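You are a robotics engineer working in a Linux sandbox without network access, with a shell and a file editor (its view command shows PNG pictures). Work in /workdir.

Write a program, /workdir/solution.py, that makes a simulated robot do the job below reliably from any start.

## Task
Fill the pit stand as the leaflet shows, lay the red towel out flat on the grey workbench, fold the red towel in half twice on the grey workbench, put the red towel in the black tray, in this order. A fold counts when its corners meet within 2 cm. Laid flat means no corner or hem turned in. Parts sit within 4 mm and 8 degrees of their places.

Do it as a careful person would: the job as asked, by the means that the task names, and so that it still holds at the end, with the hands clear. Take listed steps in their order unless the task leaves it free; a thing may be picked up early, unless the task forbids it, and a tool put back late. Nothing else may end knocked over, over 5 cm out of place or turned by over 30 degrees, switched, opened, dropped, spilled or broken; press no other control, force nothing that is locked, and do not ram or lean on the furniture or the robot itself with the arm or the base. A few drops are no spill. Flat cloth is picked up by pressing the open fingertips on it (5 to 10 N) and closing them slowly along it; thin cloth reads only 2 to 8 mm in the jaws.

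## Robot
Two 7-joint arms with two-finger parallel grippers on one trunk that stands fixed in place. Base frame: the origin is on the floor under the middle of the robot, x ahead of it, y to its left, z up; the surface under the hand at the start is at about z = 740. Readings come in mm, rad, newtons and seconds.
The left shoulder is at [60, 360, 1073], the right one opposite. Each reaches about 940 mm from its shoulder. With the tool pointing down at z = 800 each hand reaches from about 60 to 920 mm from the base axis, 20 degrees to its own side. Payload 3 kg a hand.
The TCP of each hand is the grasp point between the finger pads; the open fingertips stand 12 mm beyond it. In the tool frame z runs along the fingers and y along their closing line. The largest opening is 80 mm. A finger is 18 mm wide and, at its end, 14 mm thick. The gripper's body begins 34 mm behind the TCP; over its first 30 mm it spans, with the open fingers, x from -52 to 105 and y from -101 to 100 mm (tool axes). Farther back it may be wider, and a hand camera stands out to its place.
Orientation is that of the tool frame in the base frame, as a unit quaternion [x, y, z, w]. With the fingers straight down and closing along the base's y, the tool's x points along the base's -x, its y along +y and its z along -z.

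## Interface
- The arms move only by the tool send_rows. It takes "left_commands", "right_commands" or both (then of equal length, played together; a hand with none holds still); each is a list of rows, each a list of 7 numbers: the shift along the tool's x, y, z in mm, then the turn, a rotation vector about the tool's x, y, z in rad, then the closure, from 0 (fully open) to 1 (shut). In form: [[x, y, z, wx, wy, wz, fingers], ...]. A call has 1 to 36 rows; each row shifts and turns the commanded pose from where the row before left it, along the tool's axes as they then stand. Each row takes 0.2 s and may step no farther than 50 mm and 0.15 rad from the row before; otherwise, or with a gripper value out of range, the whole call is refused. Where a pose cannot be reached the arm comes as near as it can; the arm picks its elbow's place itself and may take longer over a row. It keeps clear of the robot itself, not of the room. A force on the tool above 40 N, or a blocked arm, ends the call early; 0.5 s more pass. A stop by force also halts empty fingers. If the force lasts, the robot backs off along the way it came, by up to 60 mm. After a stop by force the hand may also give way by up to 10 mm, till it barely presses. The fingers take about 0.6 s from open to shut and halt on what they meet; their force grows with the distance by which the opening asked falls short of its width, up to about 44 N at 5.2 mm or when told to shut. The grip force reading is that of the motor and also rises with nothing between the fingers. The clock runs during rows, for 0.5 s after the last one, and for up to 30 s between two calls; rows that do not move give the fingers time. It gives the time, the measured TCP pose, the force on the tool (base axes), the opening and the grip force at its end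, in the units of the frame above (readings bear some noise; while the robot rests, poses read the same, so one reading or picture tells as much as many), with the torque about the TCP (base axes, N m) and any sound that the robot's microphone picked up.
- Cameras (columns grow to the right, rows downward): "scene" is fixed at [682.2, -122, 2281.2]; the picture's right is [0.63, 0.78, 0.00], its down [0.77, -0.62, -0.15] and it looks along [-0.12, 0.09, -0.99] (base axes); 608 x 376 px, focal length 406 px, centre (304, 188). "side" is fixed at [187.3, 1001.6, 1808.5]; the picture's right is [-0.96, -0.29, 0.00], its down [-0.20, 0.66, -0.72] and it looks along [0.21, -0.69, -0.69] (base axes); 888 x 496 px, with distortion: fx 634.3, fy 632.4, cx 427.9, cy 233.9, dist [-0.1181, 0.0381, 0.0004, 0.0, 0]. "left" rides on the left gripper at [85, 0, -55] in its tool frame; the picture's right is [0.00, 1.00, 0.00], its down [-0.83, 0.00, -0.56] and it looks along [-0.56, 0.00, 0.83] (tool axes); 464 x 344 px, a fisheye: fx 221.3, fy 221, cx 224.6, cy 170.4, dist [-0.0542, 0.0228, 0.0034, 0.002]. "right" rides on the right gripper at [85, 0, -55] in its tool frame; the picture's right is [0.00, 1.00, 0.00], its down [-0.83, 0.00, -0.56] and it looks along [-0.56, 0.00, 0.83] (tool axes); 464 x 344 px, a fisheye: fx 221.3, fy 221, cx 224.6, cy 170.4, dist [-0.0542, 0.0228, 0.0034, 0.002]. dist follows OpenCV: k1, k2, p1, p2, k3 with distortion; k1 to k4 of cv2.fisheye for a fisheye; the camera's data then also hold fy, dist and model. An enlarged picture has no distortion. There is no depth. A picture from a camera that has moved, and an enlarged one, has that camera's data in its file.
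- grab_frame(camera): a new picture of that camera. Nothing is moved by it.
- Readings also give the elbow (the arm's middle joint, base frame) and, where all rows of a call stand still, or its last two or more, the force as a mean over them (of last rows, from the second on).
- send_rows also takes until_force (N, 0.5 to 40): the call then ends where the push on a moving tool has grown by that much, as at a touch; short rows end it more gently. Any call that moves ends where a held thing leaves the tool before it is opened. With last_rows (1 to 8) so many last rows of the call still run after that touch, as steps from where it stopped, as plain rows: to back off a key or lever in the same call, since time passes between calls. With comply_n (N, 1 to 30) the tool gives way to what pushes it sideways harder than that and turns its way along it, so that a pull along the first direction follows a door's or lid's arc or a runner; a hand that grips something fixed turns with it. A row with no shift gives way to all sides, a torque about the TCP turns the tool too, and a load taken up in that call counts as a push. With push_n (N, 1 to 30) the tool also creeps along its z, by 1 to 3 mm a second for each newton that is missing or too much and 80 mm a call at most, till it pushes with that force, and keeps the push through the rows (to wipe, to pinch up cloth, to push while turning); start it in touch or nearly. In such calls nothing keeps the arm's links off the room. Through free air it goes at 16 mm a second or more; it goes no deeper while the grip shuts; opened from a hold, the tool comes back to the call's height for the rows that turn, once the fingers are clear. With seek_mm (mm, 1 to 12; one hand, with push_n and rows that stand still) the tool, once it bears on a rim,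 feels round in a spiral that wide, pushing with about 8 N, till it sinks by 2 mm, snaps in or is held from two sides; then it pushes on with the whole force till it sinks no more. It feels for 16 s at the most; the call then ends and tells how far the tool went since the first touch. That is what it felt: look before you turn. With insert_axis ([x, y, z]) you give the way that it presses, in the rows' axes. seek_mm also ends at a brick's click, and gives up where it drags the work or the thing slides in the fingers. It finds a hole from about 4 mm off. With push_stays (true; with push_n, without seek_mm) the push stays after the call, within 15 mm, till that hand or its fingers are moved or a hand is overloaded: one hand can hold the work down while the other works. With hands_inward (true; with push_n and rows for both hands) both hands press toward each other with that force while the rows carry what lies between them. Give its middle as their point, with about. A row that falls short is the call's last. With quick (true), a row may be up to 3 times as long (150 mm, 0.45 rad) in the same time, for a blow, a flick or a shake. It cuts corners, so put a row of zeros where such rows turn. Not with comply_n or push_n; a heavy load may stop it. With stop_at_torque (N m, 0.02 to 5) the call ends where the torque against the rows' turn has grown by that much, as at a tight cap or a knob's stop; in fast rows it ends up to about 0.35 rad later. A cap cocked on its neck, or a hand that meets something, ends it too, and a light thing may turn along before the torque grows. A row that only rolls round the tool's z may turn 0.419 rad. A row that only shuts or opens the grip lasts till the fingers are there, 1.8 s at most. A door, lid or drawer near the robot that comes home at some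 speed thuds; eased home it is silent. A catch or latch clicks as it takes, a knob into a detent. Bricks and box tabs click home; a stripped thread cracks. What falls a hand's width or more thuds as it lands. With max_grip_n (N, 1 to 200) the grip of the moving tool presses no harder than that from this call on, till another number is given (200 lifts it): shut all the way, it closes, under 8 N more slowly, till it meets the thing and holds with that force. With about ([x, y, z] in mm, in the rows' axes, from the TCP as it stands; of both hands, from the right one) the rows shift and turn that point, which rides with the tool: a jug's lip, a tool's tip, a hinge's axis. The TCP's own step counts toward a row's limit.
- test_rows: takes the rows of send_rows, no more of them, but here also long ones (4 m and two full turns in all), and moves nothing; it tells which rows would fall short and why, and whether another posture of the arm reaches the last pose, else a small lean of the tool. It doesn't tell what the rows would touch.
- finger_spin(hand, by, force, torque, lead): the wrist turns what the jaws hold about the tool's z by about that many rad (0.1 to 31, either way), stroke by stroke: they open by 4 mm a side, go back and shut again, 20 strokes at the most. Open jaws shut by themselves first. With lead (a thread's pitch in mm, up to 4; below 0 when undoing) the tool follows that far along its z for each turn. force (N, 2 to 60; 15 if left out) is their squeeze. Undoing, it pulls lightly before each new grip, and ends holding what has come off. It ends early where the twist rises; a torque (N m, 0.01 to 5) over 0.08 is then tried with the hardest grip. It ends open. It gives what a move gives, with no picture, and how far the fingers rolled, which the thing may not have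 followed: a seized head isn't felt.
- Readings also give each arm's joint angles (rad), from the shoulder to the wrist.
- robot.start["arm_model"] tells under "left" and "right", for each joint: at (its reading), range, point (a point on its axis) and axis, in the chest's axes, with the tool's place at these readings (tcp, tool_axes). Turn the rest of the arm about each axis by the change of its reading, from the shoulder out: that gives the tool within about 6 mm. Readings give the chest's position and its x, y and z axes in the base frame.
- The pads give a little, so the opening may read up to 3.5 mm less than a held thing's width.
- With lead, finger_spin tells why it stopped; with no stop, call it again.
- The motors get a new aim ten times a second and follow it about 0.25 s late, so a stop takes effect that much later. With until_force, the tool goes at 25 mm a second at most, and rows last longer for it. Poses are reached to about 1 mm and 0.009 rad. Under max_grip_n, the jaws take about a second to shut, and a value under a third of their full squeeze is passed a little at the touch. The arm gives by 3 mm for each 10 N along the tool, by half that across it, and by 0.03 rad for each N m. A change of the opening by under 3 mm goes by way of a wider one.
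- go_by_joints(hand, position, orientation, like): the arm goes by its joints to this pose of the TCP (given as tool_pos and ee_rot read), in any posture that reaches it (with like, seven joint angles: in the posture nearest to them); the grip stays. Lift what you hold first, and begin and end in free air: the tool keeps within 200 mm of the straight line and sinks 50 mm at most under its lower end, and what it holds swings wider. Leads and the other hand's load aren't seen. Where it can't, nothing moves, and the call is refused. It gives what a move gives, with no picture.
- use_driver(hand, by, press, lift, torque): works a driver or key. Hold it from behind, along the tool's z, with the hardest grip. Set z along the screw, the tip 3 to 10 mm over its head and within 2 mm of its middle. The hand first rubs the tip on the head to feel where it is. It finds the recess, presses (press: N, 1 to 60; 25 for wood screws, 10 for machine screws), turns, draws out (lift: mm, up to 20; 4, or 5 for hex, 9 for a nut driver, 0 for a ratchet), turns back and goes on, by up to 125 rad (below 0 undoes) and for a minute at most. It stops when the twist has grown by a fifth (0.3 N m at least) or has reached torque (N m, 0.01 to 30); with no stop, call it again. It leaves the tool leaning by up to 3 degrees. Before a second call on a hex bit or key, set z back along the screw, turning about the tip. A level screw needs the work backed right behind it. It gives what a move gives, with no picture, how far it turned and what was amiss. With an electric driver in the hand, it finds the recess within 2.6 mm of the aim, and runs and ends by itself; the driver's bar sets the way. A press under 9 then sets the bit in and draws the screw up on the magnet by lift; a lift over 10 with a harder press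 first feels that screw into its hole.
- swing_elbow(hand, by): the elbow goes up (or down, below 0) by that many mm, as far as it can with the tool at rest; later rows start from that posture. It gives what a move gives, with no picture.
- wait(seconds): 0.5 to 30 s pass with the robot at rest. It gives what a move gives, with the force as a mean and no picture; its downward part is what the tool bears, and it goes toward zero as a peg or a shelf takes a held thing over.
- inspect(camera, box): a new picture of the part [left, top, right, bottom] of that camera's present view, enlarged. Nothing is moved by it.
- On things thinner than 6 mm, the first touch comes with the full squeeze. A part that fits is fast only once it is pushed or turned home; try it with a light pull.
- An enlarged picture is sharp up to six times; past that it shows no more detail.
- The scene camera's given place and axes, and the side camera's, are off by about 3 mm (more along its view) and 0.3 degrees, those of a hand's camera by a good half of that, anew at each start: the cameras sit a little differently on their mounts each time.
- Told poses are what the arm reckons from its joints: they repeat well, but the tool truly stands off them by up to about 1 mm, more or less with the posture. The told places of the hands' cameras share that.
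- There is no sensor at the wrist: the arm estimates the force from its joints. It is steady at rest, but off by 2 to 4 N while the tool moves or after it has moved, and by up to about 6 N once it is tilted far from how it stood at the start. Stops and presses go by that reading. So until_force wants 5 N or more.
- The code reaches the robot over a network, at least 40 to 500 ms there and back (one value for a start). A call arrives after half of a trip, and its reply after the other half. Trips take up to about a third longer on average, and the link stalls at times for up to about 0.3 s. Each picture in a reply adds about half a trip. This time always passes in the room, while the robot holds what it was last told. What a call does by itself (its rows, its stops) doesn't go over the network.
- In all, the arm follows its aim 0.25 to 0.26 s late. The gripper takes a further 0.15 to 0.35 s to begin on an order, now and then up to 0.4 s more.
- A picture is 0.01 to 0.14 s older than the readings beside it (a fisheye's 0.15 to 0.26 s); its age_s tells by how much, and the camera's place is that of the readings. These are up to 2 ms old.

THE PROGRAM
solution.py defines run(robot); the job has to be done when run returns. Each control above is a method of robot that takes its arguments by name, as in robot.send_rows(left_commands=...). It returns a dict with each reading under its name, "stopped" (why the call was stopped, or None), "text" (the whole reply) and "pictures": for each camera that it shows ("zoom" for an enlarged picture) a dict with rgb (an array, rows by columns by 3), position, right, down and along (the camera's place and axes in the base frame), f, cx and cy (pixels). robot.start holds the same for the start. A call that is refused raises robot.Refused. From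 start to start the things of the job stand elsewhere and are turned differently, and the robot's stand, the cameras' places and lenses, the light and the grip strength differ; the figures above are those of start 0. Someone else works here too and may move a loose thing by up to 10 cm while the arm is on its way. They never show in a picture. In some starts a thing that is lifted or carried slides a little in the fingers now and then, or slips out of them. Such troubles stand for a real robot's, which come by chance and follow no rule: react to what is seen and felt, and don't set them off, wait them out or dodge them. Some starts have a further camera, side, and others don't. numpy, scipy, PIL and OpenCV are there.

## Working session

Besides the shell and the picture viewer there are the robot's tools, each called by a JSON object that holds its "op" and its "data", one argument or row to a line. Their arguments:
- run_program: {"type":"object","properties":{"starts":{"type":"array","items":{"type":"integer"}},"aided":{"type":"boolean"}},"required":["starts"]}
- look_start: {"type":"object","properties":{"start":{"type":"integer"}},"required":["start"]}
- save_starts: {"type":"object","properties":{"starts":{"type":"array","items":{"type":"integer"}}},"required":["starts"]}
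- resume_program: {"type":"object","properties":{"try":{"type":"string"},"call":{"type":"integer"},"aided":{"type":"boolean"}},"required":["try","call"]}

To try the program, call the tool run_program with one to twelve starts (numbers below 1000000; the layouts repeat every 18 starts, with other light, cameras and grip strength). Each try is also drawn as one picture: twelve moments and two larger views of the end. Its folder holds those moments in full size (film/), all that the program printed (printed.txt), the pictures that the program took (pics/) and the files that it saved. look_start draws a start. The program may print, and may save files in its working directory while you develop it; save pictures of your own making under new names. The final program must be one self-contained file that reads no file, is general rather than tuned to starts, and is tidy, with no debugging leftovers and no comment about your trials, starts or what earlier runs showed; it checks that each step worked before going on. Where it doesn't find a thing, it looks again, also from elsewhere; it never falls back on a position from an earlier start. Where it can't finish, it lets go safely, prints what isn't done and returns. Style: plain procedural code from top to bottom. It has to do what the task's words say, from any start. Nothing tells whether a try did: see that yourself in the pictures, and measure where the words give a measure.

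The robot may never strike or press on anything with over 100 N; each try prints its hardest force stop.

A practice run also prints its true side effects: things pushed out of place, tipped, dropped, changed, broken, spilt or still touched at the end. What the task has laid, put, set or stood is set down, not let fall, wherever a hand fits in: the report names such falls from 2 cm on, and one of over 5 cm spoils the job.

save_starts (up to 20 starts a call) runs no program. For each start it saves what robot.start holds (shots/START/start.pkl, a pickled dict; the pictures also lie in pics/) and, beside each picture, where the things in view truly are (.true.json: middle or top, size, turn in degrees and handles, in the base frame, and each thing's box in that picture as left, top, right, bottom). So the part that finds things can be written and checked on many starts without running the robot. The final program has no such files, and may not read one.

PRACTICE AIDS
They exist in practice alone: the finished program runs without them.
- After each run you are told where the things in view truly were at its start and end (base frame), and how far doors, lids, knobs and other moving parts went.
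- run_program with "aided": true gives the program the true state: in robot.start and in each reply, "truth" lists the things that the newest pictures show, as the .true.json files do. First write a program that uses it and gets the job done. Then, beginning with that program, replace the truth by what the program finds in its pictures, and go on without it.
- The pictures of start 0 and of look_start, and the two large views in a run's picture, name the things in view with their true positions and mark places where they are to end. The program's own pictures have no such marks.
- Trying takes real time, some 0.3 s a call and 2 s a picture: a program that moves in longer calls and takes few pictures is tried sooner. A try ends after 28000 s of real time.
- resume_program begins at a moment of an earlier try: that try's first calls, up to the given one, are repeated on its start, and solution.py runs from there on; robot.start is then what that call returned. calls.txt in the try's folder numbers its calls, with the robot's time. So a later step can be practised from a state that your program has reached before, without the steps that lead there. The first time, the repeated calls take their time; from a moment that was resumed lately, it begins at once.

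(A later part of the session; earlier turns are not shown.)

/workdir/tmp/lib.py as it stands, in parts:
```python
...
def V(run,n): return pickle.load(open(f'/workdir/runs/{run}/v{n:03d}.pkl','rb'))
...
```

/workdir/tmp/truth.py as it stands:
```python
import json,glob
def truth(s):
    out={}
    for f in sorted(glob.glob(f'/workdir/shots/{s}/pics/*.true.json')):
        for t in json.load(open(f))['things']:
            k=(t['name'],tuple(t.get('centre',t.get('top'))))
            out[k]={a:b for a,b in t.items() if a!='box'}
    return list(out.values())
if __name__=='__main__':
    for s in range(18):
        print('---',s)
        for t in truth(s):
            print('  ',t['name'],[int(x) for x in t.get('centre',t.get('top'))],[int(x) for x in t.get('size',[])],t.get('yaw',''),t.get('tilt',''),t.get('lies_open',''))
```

```bash
cd /workdir && cat src/e_stand.py src/dev.py src/x1.py
```

```text
# ---------------------------------------------------------------- holding parts

# How far above its foot a part is gripped: from its top end, and from its side.
END_GRIP = {'tube': 47.0, 'battery': 45.0, 'driver': 80.0}
SIDE_GRIP = {'tube': 14.0, 'battery': 13.0, 'driver': 47.0}
# The turn about its axis after which a part looks the same.
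SAME_AFTER = {'tube': 15, 'battery': 180, 'driver': 60}
LIFT = 125.0
PLAY = 13.0


def thickness(part, held):
    """How wide the part is between the fingers, given its pose in the tool frame."""
    return float(np.ptp(solid_of(part['kind'], held)[:, 1]))


def fingers_of(hand):
    finger = np.array([(x * wide, y, z) for x in (-1, 1) for z, wide, thick in ((12, 9.5, 14), (-34, 11, 26))
                       for y in (width_of(hand) / 2, width_of(hand) / 2 + thick)])
    return [carry(pose_of(hand), finger * (1, side, 1)) for side in (-1, 1)]


def hold(hand, part, pose):
    """Keeps that the hand holds the part, which is now in this pose."""
    held = inverse(pose_of(hand)) @ pose
    S['held'][hand] = part, held
    set_load(hand, carry(held, [(0, 0, 10), 2 * middle_of(SHAPES[part['kind']]) - 10 * UP]))
    forget(part['name'])


def check_hold(hand):
    part, held = S['held'][hand]
    if not thickness(part, held) - 9 < width_of(hand) < thickness(part, held) + 5:
        raise Trouble(f'the {part["name"]} is not in the {hand} hand')


def let_go(hand, by=PLAY):
    move({hand: [width_of(hand) + by]}, may_stop=True)
    S['held'].pop(hand, None)
    set_load(hand)


def find_in_hand(hand, view):
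    """The pose of the held part, which may have slid or swung in the fingers, as the hand's camera sees it."""
    part, held = S['held'][hand]
    shape, tool = SHAPES[part['kind']], pose_of(hand)
    overhead = frame([0, 0, 0], [-1, 0, 0], -UP)
    to_overhead = overhead @ inverse(view['pose'])
    maps = dict(features(view, part['colour'], place_of(tool), 0.9), pose=overhead)
    tries = [slide_to_match(maps, shape, to_overhead @ tool @ turn([0, 1, 0], swing) @ held @ shift(0, 0, slid), 6)
             for swing in range(-32, 33, 8) for slid in range(-18, 13, 6)]
    starts = [tool @ held] + [inverse(to_overhead) @ pose for _, pose in sorted(tries, key=lambda t: -t[0])[:3]]
    fits = [refine(view, shape, start, IN_THE_FINGERS[part['kind']], 2.5, tool, fingers_of(hand)) for start in starts]
    pose, share = max(fits, key=lambda fit: fit[1])
    S['score'] = [round(f[1], 2) for f in fits]
    if share < 0.45:
        raise Trouble(f'the {part["name"]} is not seen in the {hand} hand')
    hold(hand, part, pose)
    return pose


IN_THE_FINGERS = {'tube': np.array([6, 6, 6, .01, .2, .002]), 'battery': np.array([6, 6, 6, .01, .2, .05]),
                  'driver': np.array([6, 6, 6, .03, .2, .01])}


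def look_at_held(hand):
    check_hold(hand)
    part, held = S['held'][hand]
    solid = solid_of(part['kind'], pose_of(hand) @ held)
    return find_in_hand(hand, look(hand, np.vstack([solid + 15 * axis for axis in np.vstack([np.eye(3), -np.eye(3)])])))


def lower_to_touch(hand, pose, force=6.0):
    """Goes slowly to the pose; tells whether the hand met something on the way."""
    return bool(move({hand: [pose]}, pace=4.0, may_stop=True, until_force=force))


# ---------------------------------------------------------------- picking up and putting down

def end_grips(part):
    """The ways to hold a part from its top end, each with the least cost of seating it so."""
    kind = part['kind']
    spins = {'tube': range(0, 360, 15), 'battery': range(0, 360, 90), 'driver': range(0, 360, 60)}[kind]
    grips = [{'grip': pointing_down([0, 0, END_GRIP[kind]], spin, lean), 'spin': spin, 'lean': lean, 'cost': 0}
             for spin in spins for lean in (0, -12, 12, -24, -34)]
    costs = {}
    for hand in HANDS:
        for seating in ways_with(hand, part, grips, seat_of(part), 7.0, alone=False):
            costs.setdefault((hand, seating['spin'] % SAME_AFTER[kind], seating['lean']), seating['cost'])
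    return {hand: [dict(g, cost=costs[key] + abs(g['lean']) / 8) for g in grips
                   for key in [(hand, g['spin'] % SAME_AFTER[kind], g['lean'])] if key in costs] for hand in HANDS}


def side_grips(part, pose, camera_ends=(180,)):
    """The ways to take a lying part from above; at 180 the camera is on the side of its foot."""
    place = carry(pose, [0, 0, SIDE_GRIP[part['kind']]])
    floor = solid_of(part['kind'], pose)[:, 2].min()
    return [{'grip': inverse(pose) @ pointing_down(at_height(place, max(place[2], floor + 13.5 + abs(lean) / 9)),
                                                   heading(pose[:3, 2]) + end, lean), 'cost': abs(lean - 9) / 6}
            for end in camera_ends for lean in (15, 0, -12, -25)]


def ways_with(hand, part, grips, pose, play=PLAY, ignore=(), alone=True):
    """The ways to come down on the part in this pose with one of the grips, the best first."""
    ways = []
    widths = [round(thickness(part, inverse(g['grip'])) / 2) * 2 for g in grips]
    for width in set(widths):
        options = [dict(g, poses=[raised(pose @ g['grip'], LIFT), pose @ g['grip']])
                   for g, w in zip(grips, widths) if w == width]
        ways += ways_to_do(hand, options, width + play, (part['name'], *ignore), alone)
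    return sorted(ways, key=lambda w: w['cost'])


def ways_to_pick(hand, part, grips):
    """Prefers grips that keep off the shirt and let the camera see the part."""
    pose, options = S['poses'][part['name']], []
    for grip in grips:
        tool = pose @ grip['grip']
        sight = np.linspace(centre_of(part), place_of(raised(tool, LIFT) @ S['mount'][hand]), 20)[1:]
        clear = min(distance_to(name, sight).min() for name in S['obstacles'] if name != part['name'])
        options.append(dict(grip, cost=grip['cost'] + np.clip(20 - clear, 0, 30) / 6))
    return (ways_with(hand, part, options, pose, alone=False)
            or [dict(w, cost=w['cost'] + 8, snug=True)
                for w in ways_with(hand, part, options, pose, 6.0, ['shirt', 'towel'], alone=False)])


def look_at_part(hand, part):
    """Finds the part anew from close by; tells how far it is from where it was thought to be."""
    before, centre = S['poses'][part['name']], centre_of(part)
    pose = find_part(look(hand, box_corners(centre, (110, 110, 70))), part, centre, lenience=0.1)
    if pose is None:
        pose = find_part(chart(hand, (centre[:2] - 220).astype(int), (centre[:2] + 220).astype(int), 1.6), part)
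    if pose is None:
        forget(part['name'])
        raise Trouble(f'the {part["name"]} is no longer where it was')
    if pose[2, 2] > 0.9 and before[2, 2] > 0.9:
        spun = heading(pose[:3, 0]) - heading(before[:3, 0])
        pose = pose @ turn(UP, (wrap(spun, 180) if part['kind'] == 'battery' else 0) - spun)
    note(part['name'], part['kind'], pose)
    return length(solid_of(part['kind'], pose) - solid_of(part['kind'], before)).max()


def pick(hand, part, way_in):
    """Takes the part up; False, with nothing touched, if it lies otherwise than was planned for."""
    park(OTHER[hand])
    rise(hand)
    travel(hand, way_in['joints'][0])
    if look_at_part(hand, part) > 9:
        return False
    pose = S['poses'][part['name']]
    tool, width = pose @ way_in['grip'], thickness(part, inverse(way_in['grip']))
    S['opening'][hand] = width + (7.0 if way_in.get('snug') else PLAY)
    move({hand: [raised(tool, LIFT - 20), raised_to(tool, solid_of(part['kind'], pose)[:, 2].max() + 24)]}, pace=20.0)
    lower_to_touch(hand, tool, 8.0)
    if pose_of(hand)[2, 3] > tool[2, 3] + 4:
        raise Trouble(f'the hand met something on its way down to the {part["name"]}')
    move({hand: [0.0]})
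    hold(hand, part, pose)
    check_hold(hand)
    move({hand: [raised(tool, 15), raised(tool, LIFT)]}, pace=25.0)
    look_at_held(hand)
    return True


def shared_place():
    """The place on the bench that is most free and well within the reach of both hands."""
    places = np.array([(x, y, BENCH_Z) for x in range(380, 621, 15) for y in range(-150, 181, 15)])
    far = np.max([length((places - shoulder(hand))[:, :2]) for hand in HANDS], 0)
    return places[np.argmax(np.minimum(free_room(places), 110) - 0.25 * np.abs(far - 580))]


def spare_place(away_from):
    """A free place, within the left hand's reach, where a part is in nobody's way."""
    places = np.array([(x, y, BENCH_Z) for x in range(330, 720, 15) for y in range(-150, 620, 15)])
    apart = np.minimum(length((places - away_from)[:, :2]), length(places - shared_place()))
    reach = length((places - shoulder('left'))[:, :2])
    return places[np.argmax(3 * np.minimum(free_room(places), 70) + np.minimum(apart, 220) - 0.2 * np.abs(reach - 500))]


def put_down(hand, place):
    """Sets the held part down: upright if it is held so, else with its foot toward the right arm."""
    park(OTHER[hand])
    rise(hand)
    part, held = S['held'][hand]
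    axis = held[:3, 2]
    endwise = abs(axis[2]) > 0.7
    lean = -45 if endwise and part['kind'] == 'driver' else wrap(np.degrees(np.arctan2(-axis[0], -axis[2])), 90)
    options = []
    for camera in range(0, 360, 20):
        tool = pointing_down(place, camera, lean)
        solid = solid_of(part['kind'], tool @ held)
        tool = shift(place - at_height((solid.min(0) + solid.max(0)) / 2, solid[:, 2].min())) @ tool
        askew = wrap(heading((tool @ held)[:3, 2]) - heading(place - shoulder('right')))
        options.append({'poses': [raised(tool, LIFT), tool], 'cost': 0 if endwise else abs(askew) / 60})
    tool = go_to_one_of(hand, options, width_of(hand) + PLAY)['poses'][-1]
    check_hold(hand)
    move({hand: [raised(tool, 25)]}, pace=25.0)
    lower_to_touch(hand, raised(tool, -4))
    pose = pose_of(hand) @ held
    let_go(hand)
    move({hand: [raised(tool, LIFT)]}, pace=25.0)
    rest = max((rest for rest, _ in RESTS[part['kind']]), key=lambda rest: abs(rest[2, :3] @ pose[2, :3]))
    along = 0 if rest[2, 2] > 0.9 else 2
    note(part['name'], part['kind'], shift(at_height(place_of(pose), BENCH_Z))
         @ turn(UP, heading(pose[:3, along]) - heading(rest[:3, along])) @ rest)


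def hand_over(giver, grips):
    """Passes the part, held by its side, to the other hand, which takes it by its top end with one of the grips."""
    taker = OTHER[giver]
    part, held = S['held'][giver]
    place, plans = at_height(shared_place(), BENCH_Z + 165), []
    for bearing, lean in itertools.product((0, -20, 20), (45, 55)):
        tool = pointing_down(place, SIDE[giver] * 90 + bearing, lean)
        takes = [dict(g, poses=[tool @ held @ shift(0, 0, 55) @ g['grip']] + 2 * [tool @ held @ g['grip']])
                 for g in grips]
        gives = [{'poses': [tool, tool, tool @ shift(0, 0, -70)], 'cost': 0}]
        plans.append(best_pair({giver: gives, taker: takes}, 45.0))
    if not any(plans):
        raise Trouble(f'there is no way to pass the {part["name"]} from hand to hand')
    plan = min(filter(None, plans), key=lambda p: p['cost'])
    travel(giver, plan[giver]['joints'][0])
    travel(taker, plan[taker]['joints'][0])
    tool = pose_of(giver)
    held = inverse(tool) @ look_at_held(giver)
    pose = tool @ shift(0, -carry(held, [0, 0, SIDE_GRIP[part['kind']]])[1], 0) @ held
    take = pose @ plan[taker]['grip']
    if length(place_of(take - tool)) < 26 or angle_between(take, pose_of(taker)) > 14:
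        raise Trouble(f'the {part["name"]} has slid too far in the fingers')
    S['opening'][taker] = thickness(part, inverse(plan[taker]['grip'])) + PLAY + 3
    move({taker: [pose @ shift(0, 0, 50) @ plan[taker]['grip'], S['opening'][taker]]})
    lower_to_touch(taker, take, 8.0)
    if length(place_of(pose_of(taker) - take)) > 4:
        raise Trouble('the hands met')
    move({taker: [0.0]})
    hold(taker, part, pose)
    check_hold(taker)
    let_go(giver, PLAY + 5)
    move({giver: [tool @ shift(0, 0, -70)]}, pace=25.0)
    check_hold(taker)


def make_room_for(part):
    """Moves the part to where both hands get at it, or else moves the loose part that stands nearest to it."""
    others = [p for p in S['parts'] if not p['seated'] and p is not part and p['name'] in S['poses']]
    others.sort(key=lambda p: length(centre_of(p) - centre_of(part)) - 5 * centre_of(p)[2])
    for moved in [part] + others[:2]:
        pose, kind = S['poses'][moved['name']], moved['kind']
        grips = side_grips(moved, pose, (0, 180)) if pose[2, 2] < 0.9 else [
            {'grip': pointing_down([0, 0, END_GRIP[kind]], spin, lean), 'cost': abs(lean) / 8}
            for spin in range(0, 360, 30 if kind == 'tube' else 90) for lean in (0, -15, 15, -30, -42)]
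        plans = [(w['cost'], hand, w) for hand in HANDS for w in ways_to_pick(hand, moved, grips)[:1]]
        if plans:
            _, hand, way_in = min(plans, key=lambda plan: plan[0])
            S['plan'] = [(round(c, 1), a, None, moved['name'], w.get('lean'), w.get('snug')) for c, a, w in plans]
            if pick(hand, moved, way_in):
                put_down(hand, shared_place() if moved is part else spare_place(centre_of(part)))
            return
    raise Trouble(f'no hand can get at the {part["name"]}')


def take_by_its_top(part):
    """Gets the part into a hand so that it can be seated; tells which hand, or None after a step toward that."""
    pose, grips = S['poses'][part['name']], end_grips(part)
    plans = []
    for hand, dislike in (('left', 0), ('right', 3)):
        if grips[hand] and pose[2, 2] > 0.9:
            plans += [(w['cost'] + dislike, hand, w, hand) for w in ways_to_pick(hand, part, grips[hand])[:1]]
        elif grips[hand]:
            dislike += min(g['cost'] for g in grips[hand])
            plans += [(w['cost'] + dislike, OTHER[hand], w, hand)
                      for w in ways_to_pick(OTHER[hand], part, side_grips(part, pose))[:1]]
    if not plans:
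        make_room_for(part)
        return None
    _, picker, way_in, seater = min(plans, key=lambda plan: plan[0])
    S['plan'] = [(round(c, 1), a, b, w.get('spin'), w.get('lean'), w.get('snug')) for c, a, w, b in plans]
    if not pick(picker, part, way_in):
        return None
    if seater != picker:
        hand_over(picker, grips[seater])
    return seater


# ---------------------------------------------------------------- seating parts

def held_screens(hand):
    if hand not in S['held']:
        return fingers_of(hand)
    part, held = S['held'][hand]
    return fingers_of(hand) + [carry(pose_of(hand) @ held, corners) for _, corners in SHAPES[part['kind']]]


def fit_stand(hand, view, pose, slack, spread):
    moved = pose @ inverse(S['poses']['stand'])
    seated = [solid_of(p['kind'], moved @ seat_of(p)) for p in S['parts'] if p['seated']]
    return refine(view, stand_shape(), pose, slack, spread, screens=held_screens(hand) + seated)


def look_at_stand(hand):
    """Finds the stand anew from the hand; tells how far it is from where it was thought to be."""
    before = S['poses']['stand']
    view = look(hand, box_corners(place_of(before), (240, 240, 20)))
    pose = find_large(view, 'stand')
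    if pose is None:
        view = chart(hand, (before[:2, 3] - 250).astype(int), (before[:2, 3] + 250).astype(int), 1.2)
        pose = find_large(view, 'stand')
    if pose is None:
        raise Trouble('the stand is not seen')
    pose = min(pose, pose @ turn(UP, 180), key=lambda p: angle_between(p, before))
    pose, _ = fit_stand(hand, view, pose, ON_THE_LEVEL, 3.0)
    note('stand', 'stand', pose)
    return length(solid_of('stand', pose) - solid_of('stand', before)).max()


def line_up(hand, gap):
    """Brings the foot of the held part over its hole, by pictures that show both; gives the tool's seated pose."""
    part, stand = S['held'][hand][0], S['poses']['stand']
    for attempt in range(5):
        check_hold(hand)
        tool, rim = pose_of(hand), raised(seat_of(part), HOLE_DEPTH)
        view = look(hand, np.vstack([solid_of(part['kind'], tool @ S['held'][hand][1]),
                                     carry(rim, ring(52, 0))]))
        pose = find_in_hand(hand, view)
        stand, share = fit_stand(hand, view, stand, np.array([6, 6, 6, 0, 0, .05]), 2.5)
        if share < 0.5:
            raise Trouble('the stand is not seen under the part')
        seat = seat_of(part, stand)
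        spin = heading(pose[:3, 0]) - heading(seat[:3, 0])
        seat = seat @ turn(UP, spin - (0 if part['kind'] == 'tube' else wrap(spin, SAME_AFTER[part['kind']])))
        over = raised(seat, HOLE_DEPTH + gap)
        off = place_of(over - pose)
        log('line_up', off.round(2).tolist(), 'ang %.1f' % angle_between(over, pose), 'share %.2f' % share, S['score'], 'stand', place_of(stand), 'held', place_of(S['held'][hand][1]), S['held'][hand][1][:3,2]*57.3)
        if length(off[:2]) < 0.3 + 0.1 * attempt and abs(off[2]) < 6 and angle_between(over, pose) < 1.2 + 0.3 * attempt:
            return shift(off * (1, 1, 0)) @ raised(tool, seat[2, 3] - pose[2, 3])
        move({hand: [over @ inverse(pose) @ tool]}, pace=10.0)
    raise Trouble(f'the {part["name"]} does not stay over its hole')


def insert(hand):
    """Sets the held part down in its hole and lets go of it."""
    park(OTHER[hand])
    part = S['held'][hand][0]
    for _ in range(4):
        held = S['held'][hand][1]
        grips = [{'grip': turn(UP, spin) @ inverse(held), 'cost': 0} for spin in range(0, 360, SAME_AFTER[part['kind']])]
        ways = ways_with(hand, part, grips, seat_of(part), 3.0)
        if not ways:
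            raise Trouble(f'the {part["name"]} cannot be seated as it is held')
        travel(hand, ways[0]['joints'][0])
        look_at_held(hand)
        if look_at_stand(hand) < 12 and angle_between(held, S['held'][hand][1]) < 6:
            break
    else:
        raise Trouble('the stand does not keep still')
    seated = seat_of(part) @ ways[0]['grip'] @ held @ inverse(S['held'][hand][1])
    move({hand: [raised(seated, LIFT - 15), raised(seated, HOLE_DEPTH + 8)]}, pace=20.0)
    for attempt in range(4):
        seated = line_up(hand, 4.0)
        move({hand: [raised(seated, HOLE_DEPTH + 3), raised(seated, -4)]}, pace=3.0, may_stop=True, until_force=6.0)
        log('inserted', pose_of(hand)[2, 3] - seated[2, 3], force_on(hand), width_of(hand))
        if attempt and pose_of(hand)[2, 3] > seated[2, 3] + 4:
            move({hand: 4 * [0.0]}, may_stop=True, push_n=8.0, seek_mm=3.0, insert_axis=(-pose_of(hand)[2, :3]).tolist())
        if pose_of(hand)[2, 3] < seated[2, 3] + 4:
            break
        move({hand: [raised_to(pose_of(hand), seated[2, 3] + HOLE_DEPTH + 6)]}, pace=8.0)
    else:
        raise Trouble(f'the {part["name"]} does not go into its hole')
    look(hand, np.vstack([solid_of(part['kind'], seat_of(part)), carry(seat_of(part), ring(52, HOLE_DEPTH))]))
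    let_go(hand, 8.0)
    part['seated'] = True
    note(part['name'], part['kind'], seat_of(part))
    move({hand: [raised(pose_of(hand), 30), raised(pose_of(hand), LIFT)]}, pace=20.0)


def free_hands():
    """Draws both hands back and sets down what they still hold."""
    for hand in HANDS:
        if hand in S['held'] and width_of(hand) < 6:
            let_go(hand, 30.0)
    if length(place_of(pose_of('left') - pose_of('right'))) < 120:
        empty = 'left' if 'right' in S['held'] else 'right'
        let_go(empty)
        move({empty: [pose_of(empty) @ shift(0, 0, -70)]}, may_stop=True)
    for hand in HANDS:
        rise(hand)
    for hand in list(S['held']):
        put_down(hand, shared_place())


def seat_part(part):
    """Tries, a few times, to get the part into its hole."""
    troubles = 0
    for _ in range(14):
        try:
            log('PART', part['name'])
            if troubles:
                free_hands()
            if part['name'] not in S['poses']:
                survey()
            if part['name'] not in S['poses']:
                raise Trouble(f'the {part["name"]} is not seen')
            hand = take_by_its_top(part)
            if hand:
                insert(hand)
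                return
        except Trouble as trouble:
            log('TROUBLE', trouble)
            troubles += 1
            if troubles > 5:
                raise
    raise Trouble(f'the {part["name"]} could not be taken')


def fill_stand():
    park('right')
    over = at_height(place_of(S['poses']['stand']), HOVER_Z - 20)
    go_to_one_of('left', [{'poses': [pointing_down(over, camera, lean)], 'cost': abs(lean) / 10}
                          for camera in range(0, 360, 45) for lean in (0, -15, -30)])
    before, camera = place_of(S['poses']['stand']), S['seen by'].pop('stand')
    look_at_stand('left')
    correct_drift(camera, place_of(S['poses']['stand']) - before)
    for part in S['parts']:
        seat_part(part)


import pickle, time
np.set_printoptions(precision=1, suppress=True, linewidth=200)
def log(*a):
    with open('log.txt','a') as f: print('%6.1f #%d'%(S['now'].get('time_s',0),S.get('ncall',0)),*a,file=f)
_call=call
def call(control,**a):
    S['ncall']=S.get('ncall',0)+1
    r=_call(control,**a)
    for l in r['text'].split('\n'):
        if not l.startswith(('left_','right_','time_s','chest','left joints','right joints','stops so')) and len(l)>6 and 'of its own' not in l: log('  >>',control,l[:260])
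    if r.get('truth'): S['lasttruth']=r['truth']
    for t in r.get('truth') or []:
        S.setdefault('truth',{})[t['name']]=t
    return r
def keep(v):
    S['nview']=n=S.get('nview',0)+1; v['n']=n
    pickle.dump(dict(v,truth=S.get('lasttruth'),now={k:x for k,x in S['now'].items() if k not in('pictures','text','arm_model','truth')}),open('v%03d.pkl'%n,'wb')); log('view',n,v['camera'])
    return v
_look=look; _chart=chart
def look(*a,**k): return keep(_look(*a,**k))
def chart(*a,**k): return keep(_chart(*a,**k))
import traceback
def _wrap(name,after):
    f=globals()[name]
    def g(*a,**k):
        r=f(*a,**k); after(r,*a,**k); return r
    globals()[name]=g
_wrap('find_part',lambda r,v,p,*a,**k: log('find',p['name'],v['camera'],'%.2f'%S['score'],None if r is None else (carry(r,middle_of(SHAPES[p['kind']])),r[:3,2])))
_pick=pick
def pick(*a): log('plan',S['plan']); return _pick(*a)
_wrap('look_at_held',lambda r,h: log('held',h,S['score'],'w %.1f'%width_of(h),place_of(S['held'][h][1]),S['held'][h][1][:3,2]*57.3))
def run(robot):
    prepare(robot); read_cameras(); list_parts()
    pickle.dump(robot.start,open('start.pkl','wb'))
    try:
        survey(); fill_stand()
    except Exception as e: log(traceback.format_exc()); print(repr(e))
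```

```bash
cd /workdir && cat tmp/lib.py tmp/f2.py src/x0.py; ls runs/016_start36 | head -80
```

```text
import pickle,time,json,sys,glob,os
sys.path.insert(0,'/workdir/tmp')
from truth import truth
def load(*parts):
    for p in parts: exec(compile(open(f'/workdir/src/{p}.py').read(),p,'exec'),globals())
load('a_core','b_cam')
np.set_printoptions(precision=2,suppress=True,linewidth=200)
def V(run,n): return pickle.load(open(f'/workdir/runs/{run}/v{n:03d}.pkl','rb'))
def rect(v,pose,xr,yr,res):
    xs=np.arange(xr[0],xr[1],res)+res/2; ys=np.arange(yr[1],yr[0],-res)-res/2
    g=np.stack(list(np.meshgrid(xs,ys))+[np.zeros((len(ys),len(xs)))],-1)
    return sample(v['rgb'],project(v,carry(pose,g)))[:,:,::-1].copy()
def grid(im,xr,yr,res,step=10):
    for x in range(int(np.ceil(xr[0]/step))*step,int(xr[1])+1,step):
        c=int((x-xr[0])/res); cv2.line(im,(c,0),(c,6),(0,255,255),1); cv2.putText(im,str(x),(c-8,18),0,.33,(0,255,255),1)
        for y in range(int(np.ceil(yr[0]/step))*step,int(yr[1])+1,step): cv2.circle(im,(c,int((yr[1]-y)/res)),1,(0,255,255),-1)
    for y in range(int(np.ceil(yr[0]/step))*step,int(yr[1])+1,step):
        r=int((yr[1]-y)/res); cv2.putText(im,str(y),(0,r+4),0,.33,(0,255,255),1)
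    return im
def show(ims,cols=3,name='a'):
    h=max(i.shape[0] for i in ims); w=max(i.shape[1] for i in ims); R=np.zeros((h*((len(ims)+cols-1)//cols),w*min(cols,len(ims)),3),np.uint8)
    for k,i in enumerate(ims):
        if i.ndim==2: i=np.dstack([i]*3)
        R[k//cols*h:k//cols*h+i.shape[0],k%cols*w:k%cols*w+i.shape[1]]=i
    cv2.imwrite(f'/workdir/tmp/{name}.png',R)
load('c_fit')
RUNS=['014_start18']+[os.path.basename(r) for r in sorted(glob.glob('/workdir/runs/015*'))]
class Rb: Refused=KeyError
def begin(run):
    r=Rb(); r.start=pickle.load(open(f'/workdir/runs/{run}/start.pkl','rb')); prepare(r); read_cameras(); return truth(int(run.split('start')[1])%18)
def draw(im,v,shape,pose,col=(0,255,255),k=1):
    for u in project(v,outline(v,shape,pose)[0]): cv2.circle(im,tuple((((u+.5)*k-.5)*16).astype(int)),6,col,-1,cv2.LINE_AA,4)
    return im
def bgr(v,k=1): return cv2.resize(v['rgb'][:,:,::-1],None,fx=k,fy=k,interpolation=cv2.INTER_AREA if k<1 else cv2.INTER_CUBIC)
os.system('rm -f /workdir/tmp/a.png')
load('d_scene')

def whole(r):
    a,b=V(r,1),V(r,9); v=dict(a); v['rgb']=np.hstack([a['rgb'][:,:720],b['rgb'][50:,250:]]); return v

def true_scene(s):
    r=Rb(); r.start=pickle.load(open(f'/workdir/shots/{s}/start.pkl','rb')); prepare(r); read_cameras(); T=truth(s); list_parts()
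    b=np.array([t for t in T if t['name']=='grey workbench'][0]['top'])
    note('bench','bench',shift(b)); note('board','board',shift(b+[-140,250,0])@turn(UP,90))
    lf=[t for t in T if 'leaflet' in t['name']] or [{'centre':b+[160,160,0],'yaw':-90}]
    note('leaflet','leaflet',shift(at_height(lf[0]['centre'],740))@turn(UP,lf[0]['yaw'])@shift(0,-96.5,0))
    t=[t for t in T if t['name']=='pit stand'][0]; note('stand','stand',shift(at_height(t['centre'],740))@turn(UP,t['yaw']))
    t=[t for t in T if t['name']=='towel tray'][0]; note('tray','tray',shift(at_height(t['top'],740))@turn(UP,t['yaw']))
    left=list(T)
    for p in S['parts']:
        t=[t for t in left if p['kind'] in t['name'] and (p['colour'] in t['name'] or p['kind']=='battery')][0]; left.remove(t)
        R=turn(UP,t['yaw'])
        if t['tilt']>45: R=R@(turn([1,0,0],-90) if t['centre'][2]>750 else turn([0,1,0],90))
        note(p['name'],p['kind'],shift(t['centre'])@R@shift(-middle_of(SHAPES[p['kind']])))
    return T
def put_arm(hand,q):
    P=tool_poses(hand,np.array([q]))[0]; S['now'].update({hand+'_joint angles':list(q),hand+'_tool_pos':P[:3,3],hand+'_ee_rot':Rotation.from_matrix(P[:3,:3]).as_quat()})
def fake_park(hand):
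    place = shoulder(hand) + {'left': (130, 330, -60), 'right': (330, 20, -40)}[hand]
    put_arm(hand,ways_to_do(hand,[{'poses':[pointing_down(place,heading(place-shoulder(hand))+180)],'cost':0}],80)[0]['joints'][0])
load('e_stand'); log=lambda *a:None
exec(open('/workdir/tmp/lib.py').read())
def pick(hand,part,w):
    put_arm(hand,w['joints'][-1]); hold(hand,part,S['poses'][part['name']]); put_arm(hand,w['joints'][0]); return True
look_at_held=lambda h:None
class Done(Exception): pass
def travel(h,q): raise Done()
_bp=best_pair
def best_pair(*a):
    r=_bp(*a); S['ho'].append(r and round(r['cost'])); return r
def put_down(h,p):
    part,_=S['held'][h]; S['ho']=[p[:2].tolist(),round(free_room(p))]
for s in map(int,sys.argv[1:]):
    true_scene(s); o='%2d'%s; t0=time.time()
    for p in S['parts']:
        fake_park('right'); fake_park('left'); S['ho']=[]
        try: take_by_its_top(p)
        except Done: pass
        except Trouble as e: o+=' !!'+str(e)
        c=min(S['plan'],key=lambda x:x[0]); o+=' |%.0f %s>%s'%(c[0],c[1][0],str(c[2])[0])+(' %s/%s'%c[3:5] if c[3] is not None else '')+(' S' if c[5] else '')
        if S['ho']: o+=' '+(str(min([x for x in S['ho'] if x] or [0])) if c[2] else str(S["ho"]))
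        p['seated']=True; note(p['name'],p['kind'],seat_of(p)); S['held'].clear(); set_load('left'); set_load('right')
        for h in HANDS: put_arm(h,S['robot'].start[h+'_joint angles'])
    print(o,'%.0fs'%(time.time()-t0),flush=True)
import numpy as np, cv2, pickle, time
from scipy.spatial.transform import Rotation as Rot
np.set_printoptions(precision=1, suppress=True, linewidth=200)
S = {}
GRIP = {'left': 80., 'right': 80.}
def note(r):
    S.update(r)
    for l in r['text'].split('\n'):
        if not l.startswith(('left_','right_','time_s','chest','left joints','right joints','stopped in row')) and len(l)>6: print('  >>',l[:330])
    return r
def pose(h):
    return np.array(S[h+'_tool_pos'],float), Rot.from_quat(S[h+'_ee_rot']).as_matrix()
def rv(v): return Rot.from_rotvec(v).as_matrix()
def rz(a): return rv([0,0,a])
DOWN=np.diag([-1.,1,-1])
def down(yaw_deg=0, lean_deg=0, toward_deg=0):
    t=np.radians(toward_deg)
    return rv(np.radians(lean_deg)*np.array([-np.sin(t),np.cos(t),0]))@rz(np.radians(yaw_deg))@DOWN
def move(robot, step=40, turn=0.13, left=None, right=None, **kw):
    paths={h:p for h,p in (('left',left),('right',right)) if p}
    cur={h:(*pose(h),GRIP[h]) for h in paths}; rows={h:[] for h in paths}
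    for k in range(len(next(iter(paths.values())))):
        n=1; tg={}
        for h in paths:
            w=list(paths[h][k])+[None]*3
            tg[h]=tuple(cur[h][i] if w[i] is None else np.array(w[i],float) for i in range(3))
            n=max(n,np.linalg.norm(tg[h][0]-cur[h][0])/step,Rot.from_matrix(cur[h][1].T@tg[h][1]).magnitude()/turn, w[3] or 1)
        n=int(np.ceil(n))
        for h in paths:
            p0,R0,g0=cur[h]; p1,R1,g1=tg[h]; w=Rot.from_matrix(R0.T@R1).as_rotvec()/n
            for i in range(n):
                rows[h].append([*((R0@rv(w*i)).T@(p1-p0)/n),*w,float(np.clip(1-(g0+(g1-g0)*(i+1)/n)/80,0,1))])
            cur[h]=tg[h]
    for i in range(0,len(next(iter(rows.values()))),36):
        r=note(robot.send_rows(**{h+'_commands':[[float(x) for x in q] for q in rows[h][i:i+36]] for h in paths},**kw))
        if r['stopped']:
            ('as much' in r['stopped']) or print('stopped:',r['stopped'][:100]); break
    for h in paths: GRIP[h]=float(cur[h][2])
    return r
def project(p,P):
    q=(np.asarray(P,float)-p['position'])@np.array([p['right'],p['down'],p['along']]).T
    if p.get('model')=='fisheye':
        r=np.hypot(q[...,0],q[...,1])+1e-9; t=np.arctan2(r,q[...,2]); k=p['dist']
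        s=t*(1+k[0]*t**2+k[1]*t**4+k[2]*t**6+k[3]*t**8)/r; x,y=q[...,0]*s,q[...,1]*s
    else:
        x,y=q[...,0]/q[...,2],q[...,1]/q[...,2]
        if p.get('model')=='radial':
            k=p['dist']; r2=x*x+y*y; s=1+k[0]*r2+k[1]*r2*r2; x,y=x*s,y*s
    return np.stack([p['cx']+p['f']*x,p['cy']+p.get('fy',p['f'])*y],-1)
def camera_now(robot,c):
    p=dict(robot.start0['pictures'][c])
    if c in ('left','right'):
        P,R=pose(c); p.update(position=P+R@[85,0,-55],right=R@[0,1,0],down=R@[-.8272,0,-.5619],along=R@[-.5619,0,.8272])
    return p
def zoom(robot,c,pts):
    p=camera_now(robot,c); u=project(p,np.array(pts,float)); h,w=p['rgb'].shape[:2]
    lo=np.clip(u.min(0),0,[w-12,h-12]); hi=np.clip(u.max(0),lo+12,[w,h])
    r=robot.inspect(camera=c,box=[int(x) for x in (*lo,*hi)]); S['truth']=r.get('truth'); return r['pictures']['zoom']
def box(x0,x1,y0,y1,z=740): return [[x,y,z] for x in (x0,x1) for y in (y0,y1)]
def thing(n):
    return next((t for t in S['truth'] if t['name']==n),None)
PARK={'left':([170,720,1000],down(60)),'right':([150,-10,1000],down(60))}
def st(h,tag=''):
    print(tag,'t',S['time_s'],h,np.array(S[h+'_tool_pos']),'F',S[h+'_ft_force'],'w',S[h+'_width'],'gf',S[h+'_gripper_force'],'q',S[h+'_joint angles'],'el',S[h+'_elbow'])
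def ortho(p,x0,x1,y0,y1,z,res=1.):
    X,Y=np.meshgrid(np.arange(x0,x1,res),np.arange(y0,y1,res),indexing='ij')
    u=project(p,np.stack([X,Y,np.full_like(X,z)],-1)).astype(np.float32)
    return cv2.remap(p['rgb'],u[...,0],u[...,1],cv2.INTER_LINEAR),X,Y
def red(im):
    f=im.astype(float)+4; return (f[...,0]>1.45*f[...,1])&(f[...,1]<1.35*f[...,2])
unit=lambda v:np.asarray(v,float)/np.linalg.norm(v)
def tw(robot,tag,c='scene',pts=None):
    zoom(robot,c,pts or box(400,900,-450,100)); t=thing('red towel'); print(tag,S['time_s'],t and (np.array(t['own_corners']).astype(int).tolist(),t['lies_open'],t['top_z'])); return t
def corners(): return np.array(thing('red towel')['own_corners'])[:,:2]
def ang(v): return np.degrees(np.arctan2(v[1],v[0]))
def dirv(a): return np.array([np.cos(np.radians(a)),np.sin(np.radians(a))])
def pinch(robot,g,op=44,force=7,z=766):
    g={h:(xy-12*R[:2,2],R) for h,(xy,R) in g.items()}
    move(robot,**{h:[([*xy,830],R,op),([*xy,z],R,op,3)] for h,(xy,R) in g.items()})
    move(robot,push_n=force,**{h:[(None,None,op,6),(None,None,0,1),(None,None,0,3)] for h in g})
    print('pinch',[(S[h+'_tool_pos'][2],S[h+'_width']) for h in g])
def begin(robot):
    note(robot.start); robot.start0={'pictures':{}}
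    for c in ('scene','right','left','side'):
        r=robot.grab_frame(camera=c); robot.start0['pictures'][c]=r['pictures'][c]
    note(robot.wait(seconds=0.5))
    for h in GRIP: GRIP[h]=S[h+'_width'] if S[h+'_gripper_force']<5 else 0.
def fold(robot,g,H,tag,tilt=0,inset=16,over=0,zend=764,op=44,view=None,z0=766,force=7):
    # g: hand -> (a,b,R): a point on the edge, b its goal
    view=view or box(500,840,-310,40)
    pinch(robot,{h:(a+inset*unit(b-a),R) for h,(a,b,R) in g.items()},op,force,z0)
    pts={h:[] for h in g}
    for h,(a,b,R) in g.items():
        u=unit(b-a); L=np.linalg.norm(b-a)+over
        for t in np.linspace(0,1,13)[1:]:
            s=inset+(L-inset)*(1-np.cos(np.pi*t))/2; z=757+(zend-757)*t+H*np.sin(np.pi*t)
            Rt=rv(np.radians(tilt)*t*np.array([-u[1],u[0],0]))@R
            pts[h].append(([*(a+s*u-12*R[:2,2]),z],Rt))
    move(robot,step=25,**{h:p[:6] for h,p in pts.items()}); tw(robot,tag+'mid','right',[pose('right')[0]+d for d in box(-110,110,-110,110,-70)])
    move(robot,step=25,**{h:p[6:] for h,p in pts.items()}); tw(robot,tag+'end','right',[pose('right')[0]+d for d in box(-50,50,-50,50,-10)])
    move(robot,**{h:[(None,None,24,1)] for h in g})
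    move(robot,step=15,**{h:[(pose(h)[0]+[*(u*15),12],None),(pose(h)[0]+[*(u*15),80],g[h][2])] for h in g})
    away(robot,g)
    tw(robot,tag+'done','side',view)
def away(robot,g):
    move(robot,**{h:[([450,300,1000],down(0)),PARK['left']] if h=='left' else [([400,-330,950],down(0)),(None,)] for h in g})
calls.txt
film
film.png
log.txt
pics
printed.txt
solution.py
start.pkl
v001.pkl
v002.pkl
v003.pkl
v004.pkl
v005.pkl
v006.pkl
v007.pkl
v008.pkl
v009.pkl
v010.pkl
v011.pkl
v012.pkl
v013.pkl
v014.pkl
v015.pkl
v016.pkl
v017.pkl
v018.pkl
v019.pkl
v020.pkl
v021.pkl
v022.pkl
v023.pkl
v024.pkl
v025.pkl
v026.pkl
v027.pkl
v028.pkl
v029.pkl
v030.pkl
v031.pkl
v032.pkl
v033.pkl
v034.pkl
v035.pkl
v036.pkl
v037.pkl
v038.pkl
v039.pkl
```

View /workdir/start0/pics/000_scene.png

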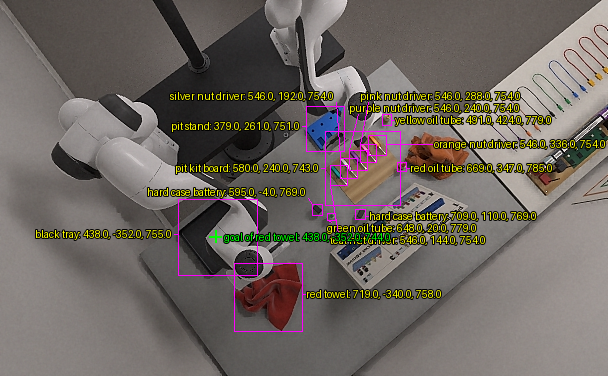

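```bash
cd /workdir && cut -c1-220 runs/016_start36/log.txt | grep -v ' view ' | tail -80
```

```text
   5.6 #11 find black battery for hole 5 scene 0.82 (array([711.5, 113.5, 769. ]), array([0., 0., 1.]))
   5.6 #11 find purple driver for hole 6 scene 0.87 (array([547.8, 239.7, 754.3]), array([-1. , -0.1,  0. ]))
   5.6 #11 find orange driver for hole 7 scene 0.93 (array([547.9, 337.1, 754.3]), array([-1., -0.,  0.]))
   5.6 #11 find teal driver for hole 8 scene 0.93 (array([547.4, 144.2, 754.3]), array([-1., -0.,  0.]))
   5.6 #11 find pink driver for hole 9 scene 0.88 (array([547.3, 288.2, 754.3]), array([-1., -0.,  0.]))
   5.6 #11 find silver driver for hole 10 scene 0.80 (array([761. , -17.4, 748.3]), array([-0.1, -1. ,  0. ]))
  43.9 #14 PART red tube for hole 1
  43.9 #14 plan [(np.float64(4.3), 'left', 'left', 120, 0, None)]
  51.0 #17 find red tube for hole 1 left 1.00 (array([670.7, 347.8, 785. ]), array([0., 0., 1.]))
  59.2 #22 held left [0.94, 0.94, 0.94, 0.94] w 24.1 [ 1.9  1.3 44.6] [  0.1   0.3 -57.3]
  61.9 #24 held left [0.94, 0.94, 0.94, 0.94] w 24.1 [ 2.7  1.  44.4] [  0.    0.5 -57.3]
  64.8 #27 line_up [-0.96, -0.27, -0.58] ang 0.1 share 0.98 [0.97, 0.97, 0.97, 0.97] stand [377.5 262.7 743.5] held [ 2.2  0.9 44.2] [  0.2   0.3 -57.3]
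  66.0 #29 line_up [-0.48, 0.73, -0.64] ang 0.1 share 0.98 [0.97, 0.97, 0.97, 0.97] stand [377.7 262.8 743.6] held [ 2.   1.1 44.3] [  0.2   0.3 -57.3]
  67.2 #31 line_up [0.84, 0.26, 0.34] ang 0.4 share 0.98 [0.97, 0.97, 0.97, 0.97] stand [377.9 262.9 743.3] held [ 2.   1.4 44.3] [  0.1   0.2 -57.3]
  68.4 #33 line_up [-0.0, -0.74, -0.63] ang 0.2 share 0.98 [0.97, 0.97, 0.97, 0.97] stand [377.6 262.7 743.4] held [ 2.2  0.9 44.2] [  0.3   0.4 -57.3]
  69.7 #35 line_up [-0.63, -0.13, 0.57] ang 0.4 share 0.98 [0.97, 0.97, 0.97, 0.97] stand [377.8 262.7 743.5] held [ 2.1  1.2 44.4] [  0.2   0.3 -57.3]
  72.8 #36   >> send_rows stopped in row 10 (left hand): the force on the tool changed by as much as was asked; the commanded pose now lies on the row's line, as far along as the tool got
  72.8 #36 inserted 0.7279283305684885 [-1.1  0.1  0.4] 24.1
  76.0 #39 PART yellow tube for hole 2
  76.0 #39 plan [(np.float64(4.1), 'left', 'left', 180, 0, None)]
  81.8 #42 find yellow tube for hole 2 left 0.96 (array([491.2, 426.1, 779. ]), array([0., 0., 1.]))
  90.0 #47 held left [0.9, 0.9, 0.9, 0.9] w 24.1 [ 1.8  1.  44. ] [  0.7   0.3 -57.3]
  92.2 #49 held left [0.95, 0.95, 0.95, 0.95] w 24.1 [ 1.8  1.9 44.3] [  0.8   0.2 -57.3]
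  95.1 #52 line_up [-0.55, 0.33, -0.8] ang 0.3 share 0.98 [0.95, 0.95, 0.95, 0.95] stand [380.  263.  743.4] held [ 2.2  1.7 44. ] [  0.8   0.4 -57.3]
  96.3 #54 line_up [0.53, 0.06, 0.25] ang 0.2 share 0.98 [0.94, 0.94, 0.95, 0.94] stand [380.1 262.8 743.5] held [ 1.9  1.8 44.2] [  0.8   0.4 -57.3]
  97.5 #56 line_up [-0.4, 0.48, 0.19] ang 0.2 share 0.98 [0.95, 0.95, 0.95, 0.95] stand [380.1 262.8 743.5] held [ 2.1  1.8 43.8] [  0.9   0.4 -57.3]
  98.7 #58 line_up [-0.02, -0.92, -0.94] ang 0.3 share 0.98 [0.95, 0.95, 0.95, 0.95] stand [380.4 262.4 742.7] held [ 2.   1.8 44.4] [  0.9   0.4 -57.3]
  99.8 #60 line_up [0.29, 0.62, 1.12] ang 0.2 share 0.98 [0.95, 0.95, 0.95, 0.95] stand [380.1 263.  743.6] held [ 1.9  1.9 44.2] [  0.8   0.4 -57.3]
 102.9 #61   >> send_rows stopped in row 10 (left hand): the force on the tool changed by as much as was asked; the commanded pose now lies on the row's line, as far along as the tool got
 102.9 #61 inserted 0.780571400639019 [-0.8  2.4  1.6] 24.1
 106.1 #64 PART green tube for hole 3
 106.1 #64 plan [(np.float64(4.2), 'left', 'left', 30, 0, None), (np.float64(7.0), 'right', 'right', 195, 0, None)]
 113.1 #67 find green tube for hole 3 left 0.93 (array([649.7,  18.3, 779. ]), array([0., 0., 1.]))
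 121.2 #72 held left [0.93, 0.93, 0.93, 0.93] w 24.1 [ 1.5  2.7 44.2] [  0.   -0.1 -57.3]
 124.4 #74 held left [0.96, 0.96, 0.96, 0.96] w 24.1 [ 0.2  1.3 44.6] [  0.2  -0.2 -57.3]
 127.2 #77 line_up [-1.07, -0.27, -0.64] ang 0.0 share 0.97 [0.96, 0.96, 0.96, 0.96] stand [380.5 262.5 743.9] held [ 0.5  1.9 44.4] [  0.   -0.  -57.3]
 128.4 #79 line_up [0.83, 0.16, -0.75] ang 0.0 share 0.97 [0.95, 0.95, 0.95, 0.96] stand [381.  263.1 743.4] held [ 0.8  2.5 44.5] [  0.1   0.  -57.3]
 129.6 #81 line_up [-0.63, 0.19, 0.71] ang 0.1 share 0.98 [0.96, 0.96, 0.96, 0.96] stand [380.5 262.4 743.5] held [-0.   2.  44.7] [  0.   -0.  -57.3]
 130.8 #83 line_up [0.19, -0.13, -0.52] ang 0.0 share 0.98 [0.96, 0.96, 0.96, 0.96] stand [380.4 262.8 743.3] held [ 0.5  1.9 44.5] [  0.1  -0.  -57.3]
 133.8 #84   >> send_rows stopped in row 10 (left hand): the force on the tool changed by as much as was asked; the commanded pose now lies on the row's line, as far along as the tool got
 133.8 #84 inserted 0.7211526053592934 [-0.1  0.4  3.2] 24.1
 137.0 #87 PART black battery for hole 4
 137.0 #87 plan [(np.float64(5.1), 'left', 'left', 0, -12, None), (np.float64(7.9), 'right', 'right', 180, 12, None)]
 141.0 #90 find black battery for hole 4 left 1.02 (array([598.7,  -5.7, 769. ]), array([0., 0., 1.]))
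 149.2 #95 held left [0.96, 0.96, 0.96, 0.96] w 32.7 [-6.9  2.3 42.7] [ 10.3  -0.5 -56.4]
 152.1 #97 held left [0.96, 0.96, 0.96, 0.96] w 32.7 [-6.9  2.4 42.8] [ 10.2  -0.8 -56.4]
 154.9 #100 line_up [-2.77, 12.28, -26.57] ang 40.7 share 0.92 [0.94, 0.94, 0.73, 0.99] stand [381.5 261.8 745. ] held [-12.6   5.4  14.1] [ 44.2  -0.2 -36.4]
 157.2 #102 line_up [-0.55, 9.76, -7.97] ang 1.7 share 0.79 [0.9, 0.99, 0.98, 0.98] stand [380.6 258.9 746.7] held [-13.1   4.   13.2] [ 44.4   0.  -36.3]
 158.5 #104 line_up [-1.98, 1.69, -8.62] ang 3.5 share 0.82 [0.98, 0.76, 0.76, 0.98] stand [381.3 257.3 745.1] held [-11.7   4.2   4.8] [ 46.2  -0.1 -34. ]
 159.7 #106 TROUBLE the stand is not seen under the part
 159.7 #106 PART black battery for hole 4
 162.5 #108 TROUBLE the left hand cannot reach [488.  -0. 743.]
 162.5 #108 PART black battery for hole 4
 162.5 #108 TROUBLE the left hand cannot reach [488.  -0. 743.]
 162.5 #108 PART black battery for hole 4
 162.5 #108 TROUBLE the left hand cannot reach [488.  -0. 743.]
 162.5 #108 PART black battery for hole 4
 162.5 #108 TROUBLE the left hand cannot reach [488.  -0. 743.]
 162.5 #108 PART black battery for hole 4
 162.5 #108 TROUBLE the left hand cannot reach [488.  -0. 743.]
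 162.5 #108 Traceback (most recent call last):
  File "solution.py", line 1481, in run
    survey(); fill_stand()
              ~~~~~~~~~~^^
  File "solution.py", line 1443, in fill_stand
    seat_part(part)
    ~~~~~~~~~^^^^^^
  File "solution.py", line 1417, in seat_part
    free_hands()
    ~~~~~~~~~~^^
  File "solution.py", line 1407, in free_hands
    put_down(hand, shared_place())
    ~~~~~~~~^^^^^^^^^^^^^^^^^^^^^^
  File "solution.py", line 1214, in put_down
    tool = go_to_one_of(hand, options, width_of(hand) + PLAY)['poses'][-1]
           ~~~~~~~~~~~~^^^^^^^^^^^^^^^^^^^^^^^^^^^^^^^^^^^^^^
  File "solution.py", line 447, in go_to_one_of
    raise Trouble(f'the {hand} hand cannot reach {place_of(options[0]["poses"][-1]).round()}')
<run_path>.Trouble: the left hand cannot reach [488.  -0. 743.]
```

```bash
cd /workdir && sed -n 24,40p runs/016_start36/calls.txt | cut -c1-260; cat > tmp/q1.py <<'E'
exec(open('/workdir/tmp/lib.py').read())
for n in range(3,40):
    v=V('016_start36',n); print(n,v['now']['time_s'],v['now']['left_tool_pos'],v['now']['left_ee_rot'],v['rgb'].shape,round(v['f']))
E
python3 tmp/q1.py
```

```text
24 62.0 s inspect
25 62.4 s inspect
26 64.8 s send_rows
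27 64.9 s inspect
28 66.0 s send_rows
29 66.1 s inspect
30 67.2 s send_rows
31 67.3 s inspect
32 68.4 s send_rows
33 68.6 s inspect
34 69.7 s send_rows
35 69.8 s inspect
36 72.8 s send_rows
37 72.8 s inspect
38 74.0 s send_rows
39 76.0 s send_rows
40 80.4 s send_rows
3 51.0 [673.3, 346.2, 918.0] [0.47, 0.882, 0.002, 0.001] (464, 464, 3) 461
4 59.2 [670.0, 347.7, 918.0] [0.47, 0.883, 0.0, -0.001] (464, 464, 3) 404
5 61.9 [413.7, 335.0, 913.1] [0.024, 1.0, 0.003, 0.001] (464, 464, 3) 392
6 61.9 [413.7, 335.0, 913.1] [0.024, 1.0, 0.003, 0.001] (464, 464, 3) 194
7 64.8 [410.6, 338.2, 814.3] [0.024, 1.0, 0.003, -0.001] (464, 464, 3) 353
8 66.0 [410.2, 337.0, 814.5] [0.024, 1.0, 0.003, -0.001] (464, 464, 3) 353
9 67.2 [409.2, 337.3, 813.3] [0.024, 1.0, 0.004, -0.004] (464, 464, 3) 358
10 68.4 [409.8, 338.5, 814.2] [0.025, 1.0, 0.004, -0.001] (464, 464, 3) 354
11 69.7 [410.6, 338.1, 813.3] [0.024, 1.0, -0.001, -0.002] (464, 464, 3) 353
12 72.8 [409.5, 337.7, 792.6] [0.024, 1.0, -0.001, -0.002] (464, 464, 3) 396
13 81.8 [495.2, 423.0, 912.7] [0.03, 1.0, -0.002, -0.002] (464, 464, 3) 586
14 90.0 [490.2, 426.3, 912.2] [0.03, 1.0, 0.0, -0.001] (464, 464, 3) 395
15 92.2 [406.2, 293.5, 912.8] [0.52, 0.854, 0.004, -0.004] (464, 464, 3) 400
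16 92.2 [406.2, 293.5, 912.8] [0.52, 0.854, 0.004, -0.004] (464, 464, 3) 257
17 95.1 [408.3, 293.4, 814.1] [0.525, 0.851, 0.009, -0.005] (464, 464, 3) 355
18 96.3 [407.2, 294.1, 813.4] [0.525, 0.851, 0.005, -0.004] (464, 464, 3) 356
19 97.5 [408.3, 293.5, 813.1] [0.525, 0.851, 0.005, -0.004] (464, 464, 3) 354
20 98.7 [408.0, 294.3, 814.0] [0.525, 0.851, 0.009, -0.005] (464, 464, 3) 354
21 99.8 [407.4, 293.7, 812.7] [0.525, 0.851, 0.005, -0.004] (464, 464, 3) 358
22 102.9 [408.0, 294.3, 792.6] [0.525, 0.851, 0.005, -0.004] (464, 464, 3) 399
23 113.1 [651.7, 18.3, 911.6] [0.962, 0.273, 0.001, -0.002] (464, 464, 3) 462
24 121.2 [649.0, 17.4, 911.5] [0.962, 0.274, 0.0, -0.002] (464, 464, 3) 404
25 124.4 [405.5, 251.9, 913.0] [0.521, 0.854, -0.001, -0.002] (464, 464, 3) 401
26 124.4 [405.5, 251.9, 913.0] [0.521, 0.854, -0.001, -0.002] (464, 464, 3) 235
27 127.2 [406.4, 254.0, 814.9] [0.519, 0.855, 0.0, 0.0] (464, 464, 3) 354
28 128.4 [404.6, 253.5, 814.6] [0.519, 0.855, 0.001, -0.001] (464, 464, 3) 354
29 129.6 [405.7, 253.8, 813.5] [0.519, 0.855, 0.0, -0.001] (464, 464, 3) 357
30 130.8 [405.1, 254.1, 814.3] [0.519, 0.855, 0.0, -0.001] (464, 464, 3) 357
31 133.8 [404.7, 254.0, 792.5] [0.519, 0.855, 0.0, -0.001] (464, 464, 3) 396
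32 141.0 [597.8, -5.0, 910.0] [0.642, 0.76, 0.067, -0.08] (464, 464, 3) 663
33 149.2 [598.4, -5.1, 909.4] [0.631, 0.768, 0.066, -0.081] (464, 464, 3) 511
34 152.1 [402.8, 214.5, 912.0] [0.722, 0.685, 0.062, -0.068] (464, 464, 3) 494
35 152.1 [402.8, 214.5, 912.0] [0.722, 0.685, 0.062, -0.068] (464, 464, 3) 323
36 154.9 [404.3, 212.8, 813.7] [0.725, 0.683, 0.06, -0.062] (464, 464, 3) 492
37 157.2 [402.7, 201.0, 799.2] [0.652, 0.627, 0.31, -0.292] (464, 464, 3) 506
38 158.5 [403.1, 211.9, 791.8] [0.644, 0.633, 0.307, -0.299] (464, 464, 3) 447
39 159.7 [402.4, 214.1, 783.7] [0.648, 0.612, 0.327, -0.314] (464, 464, 3) 400
```

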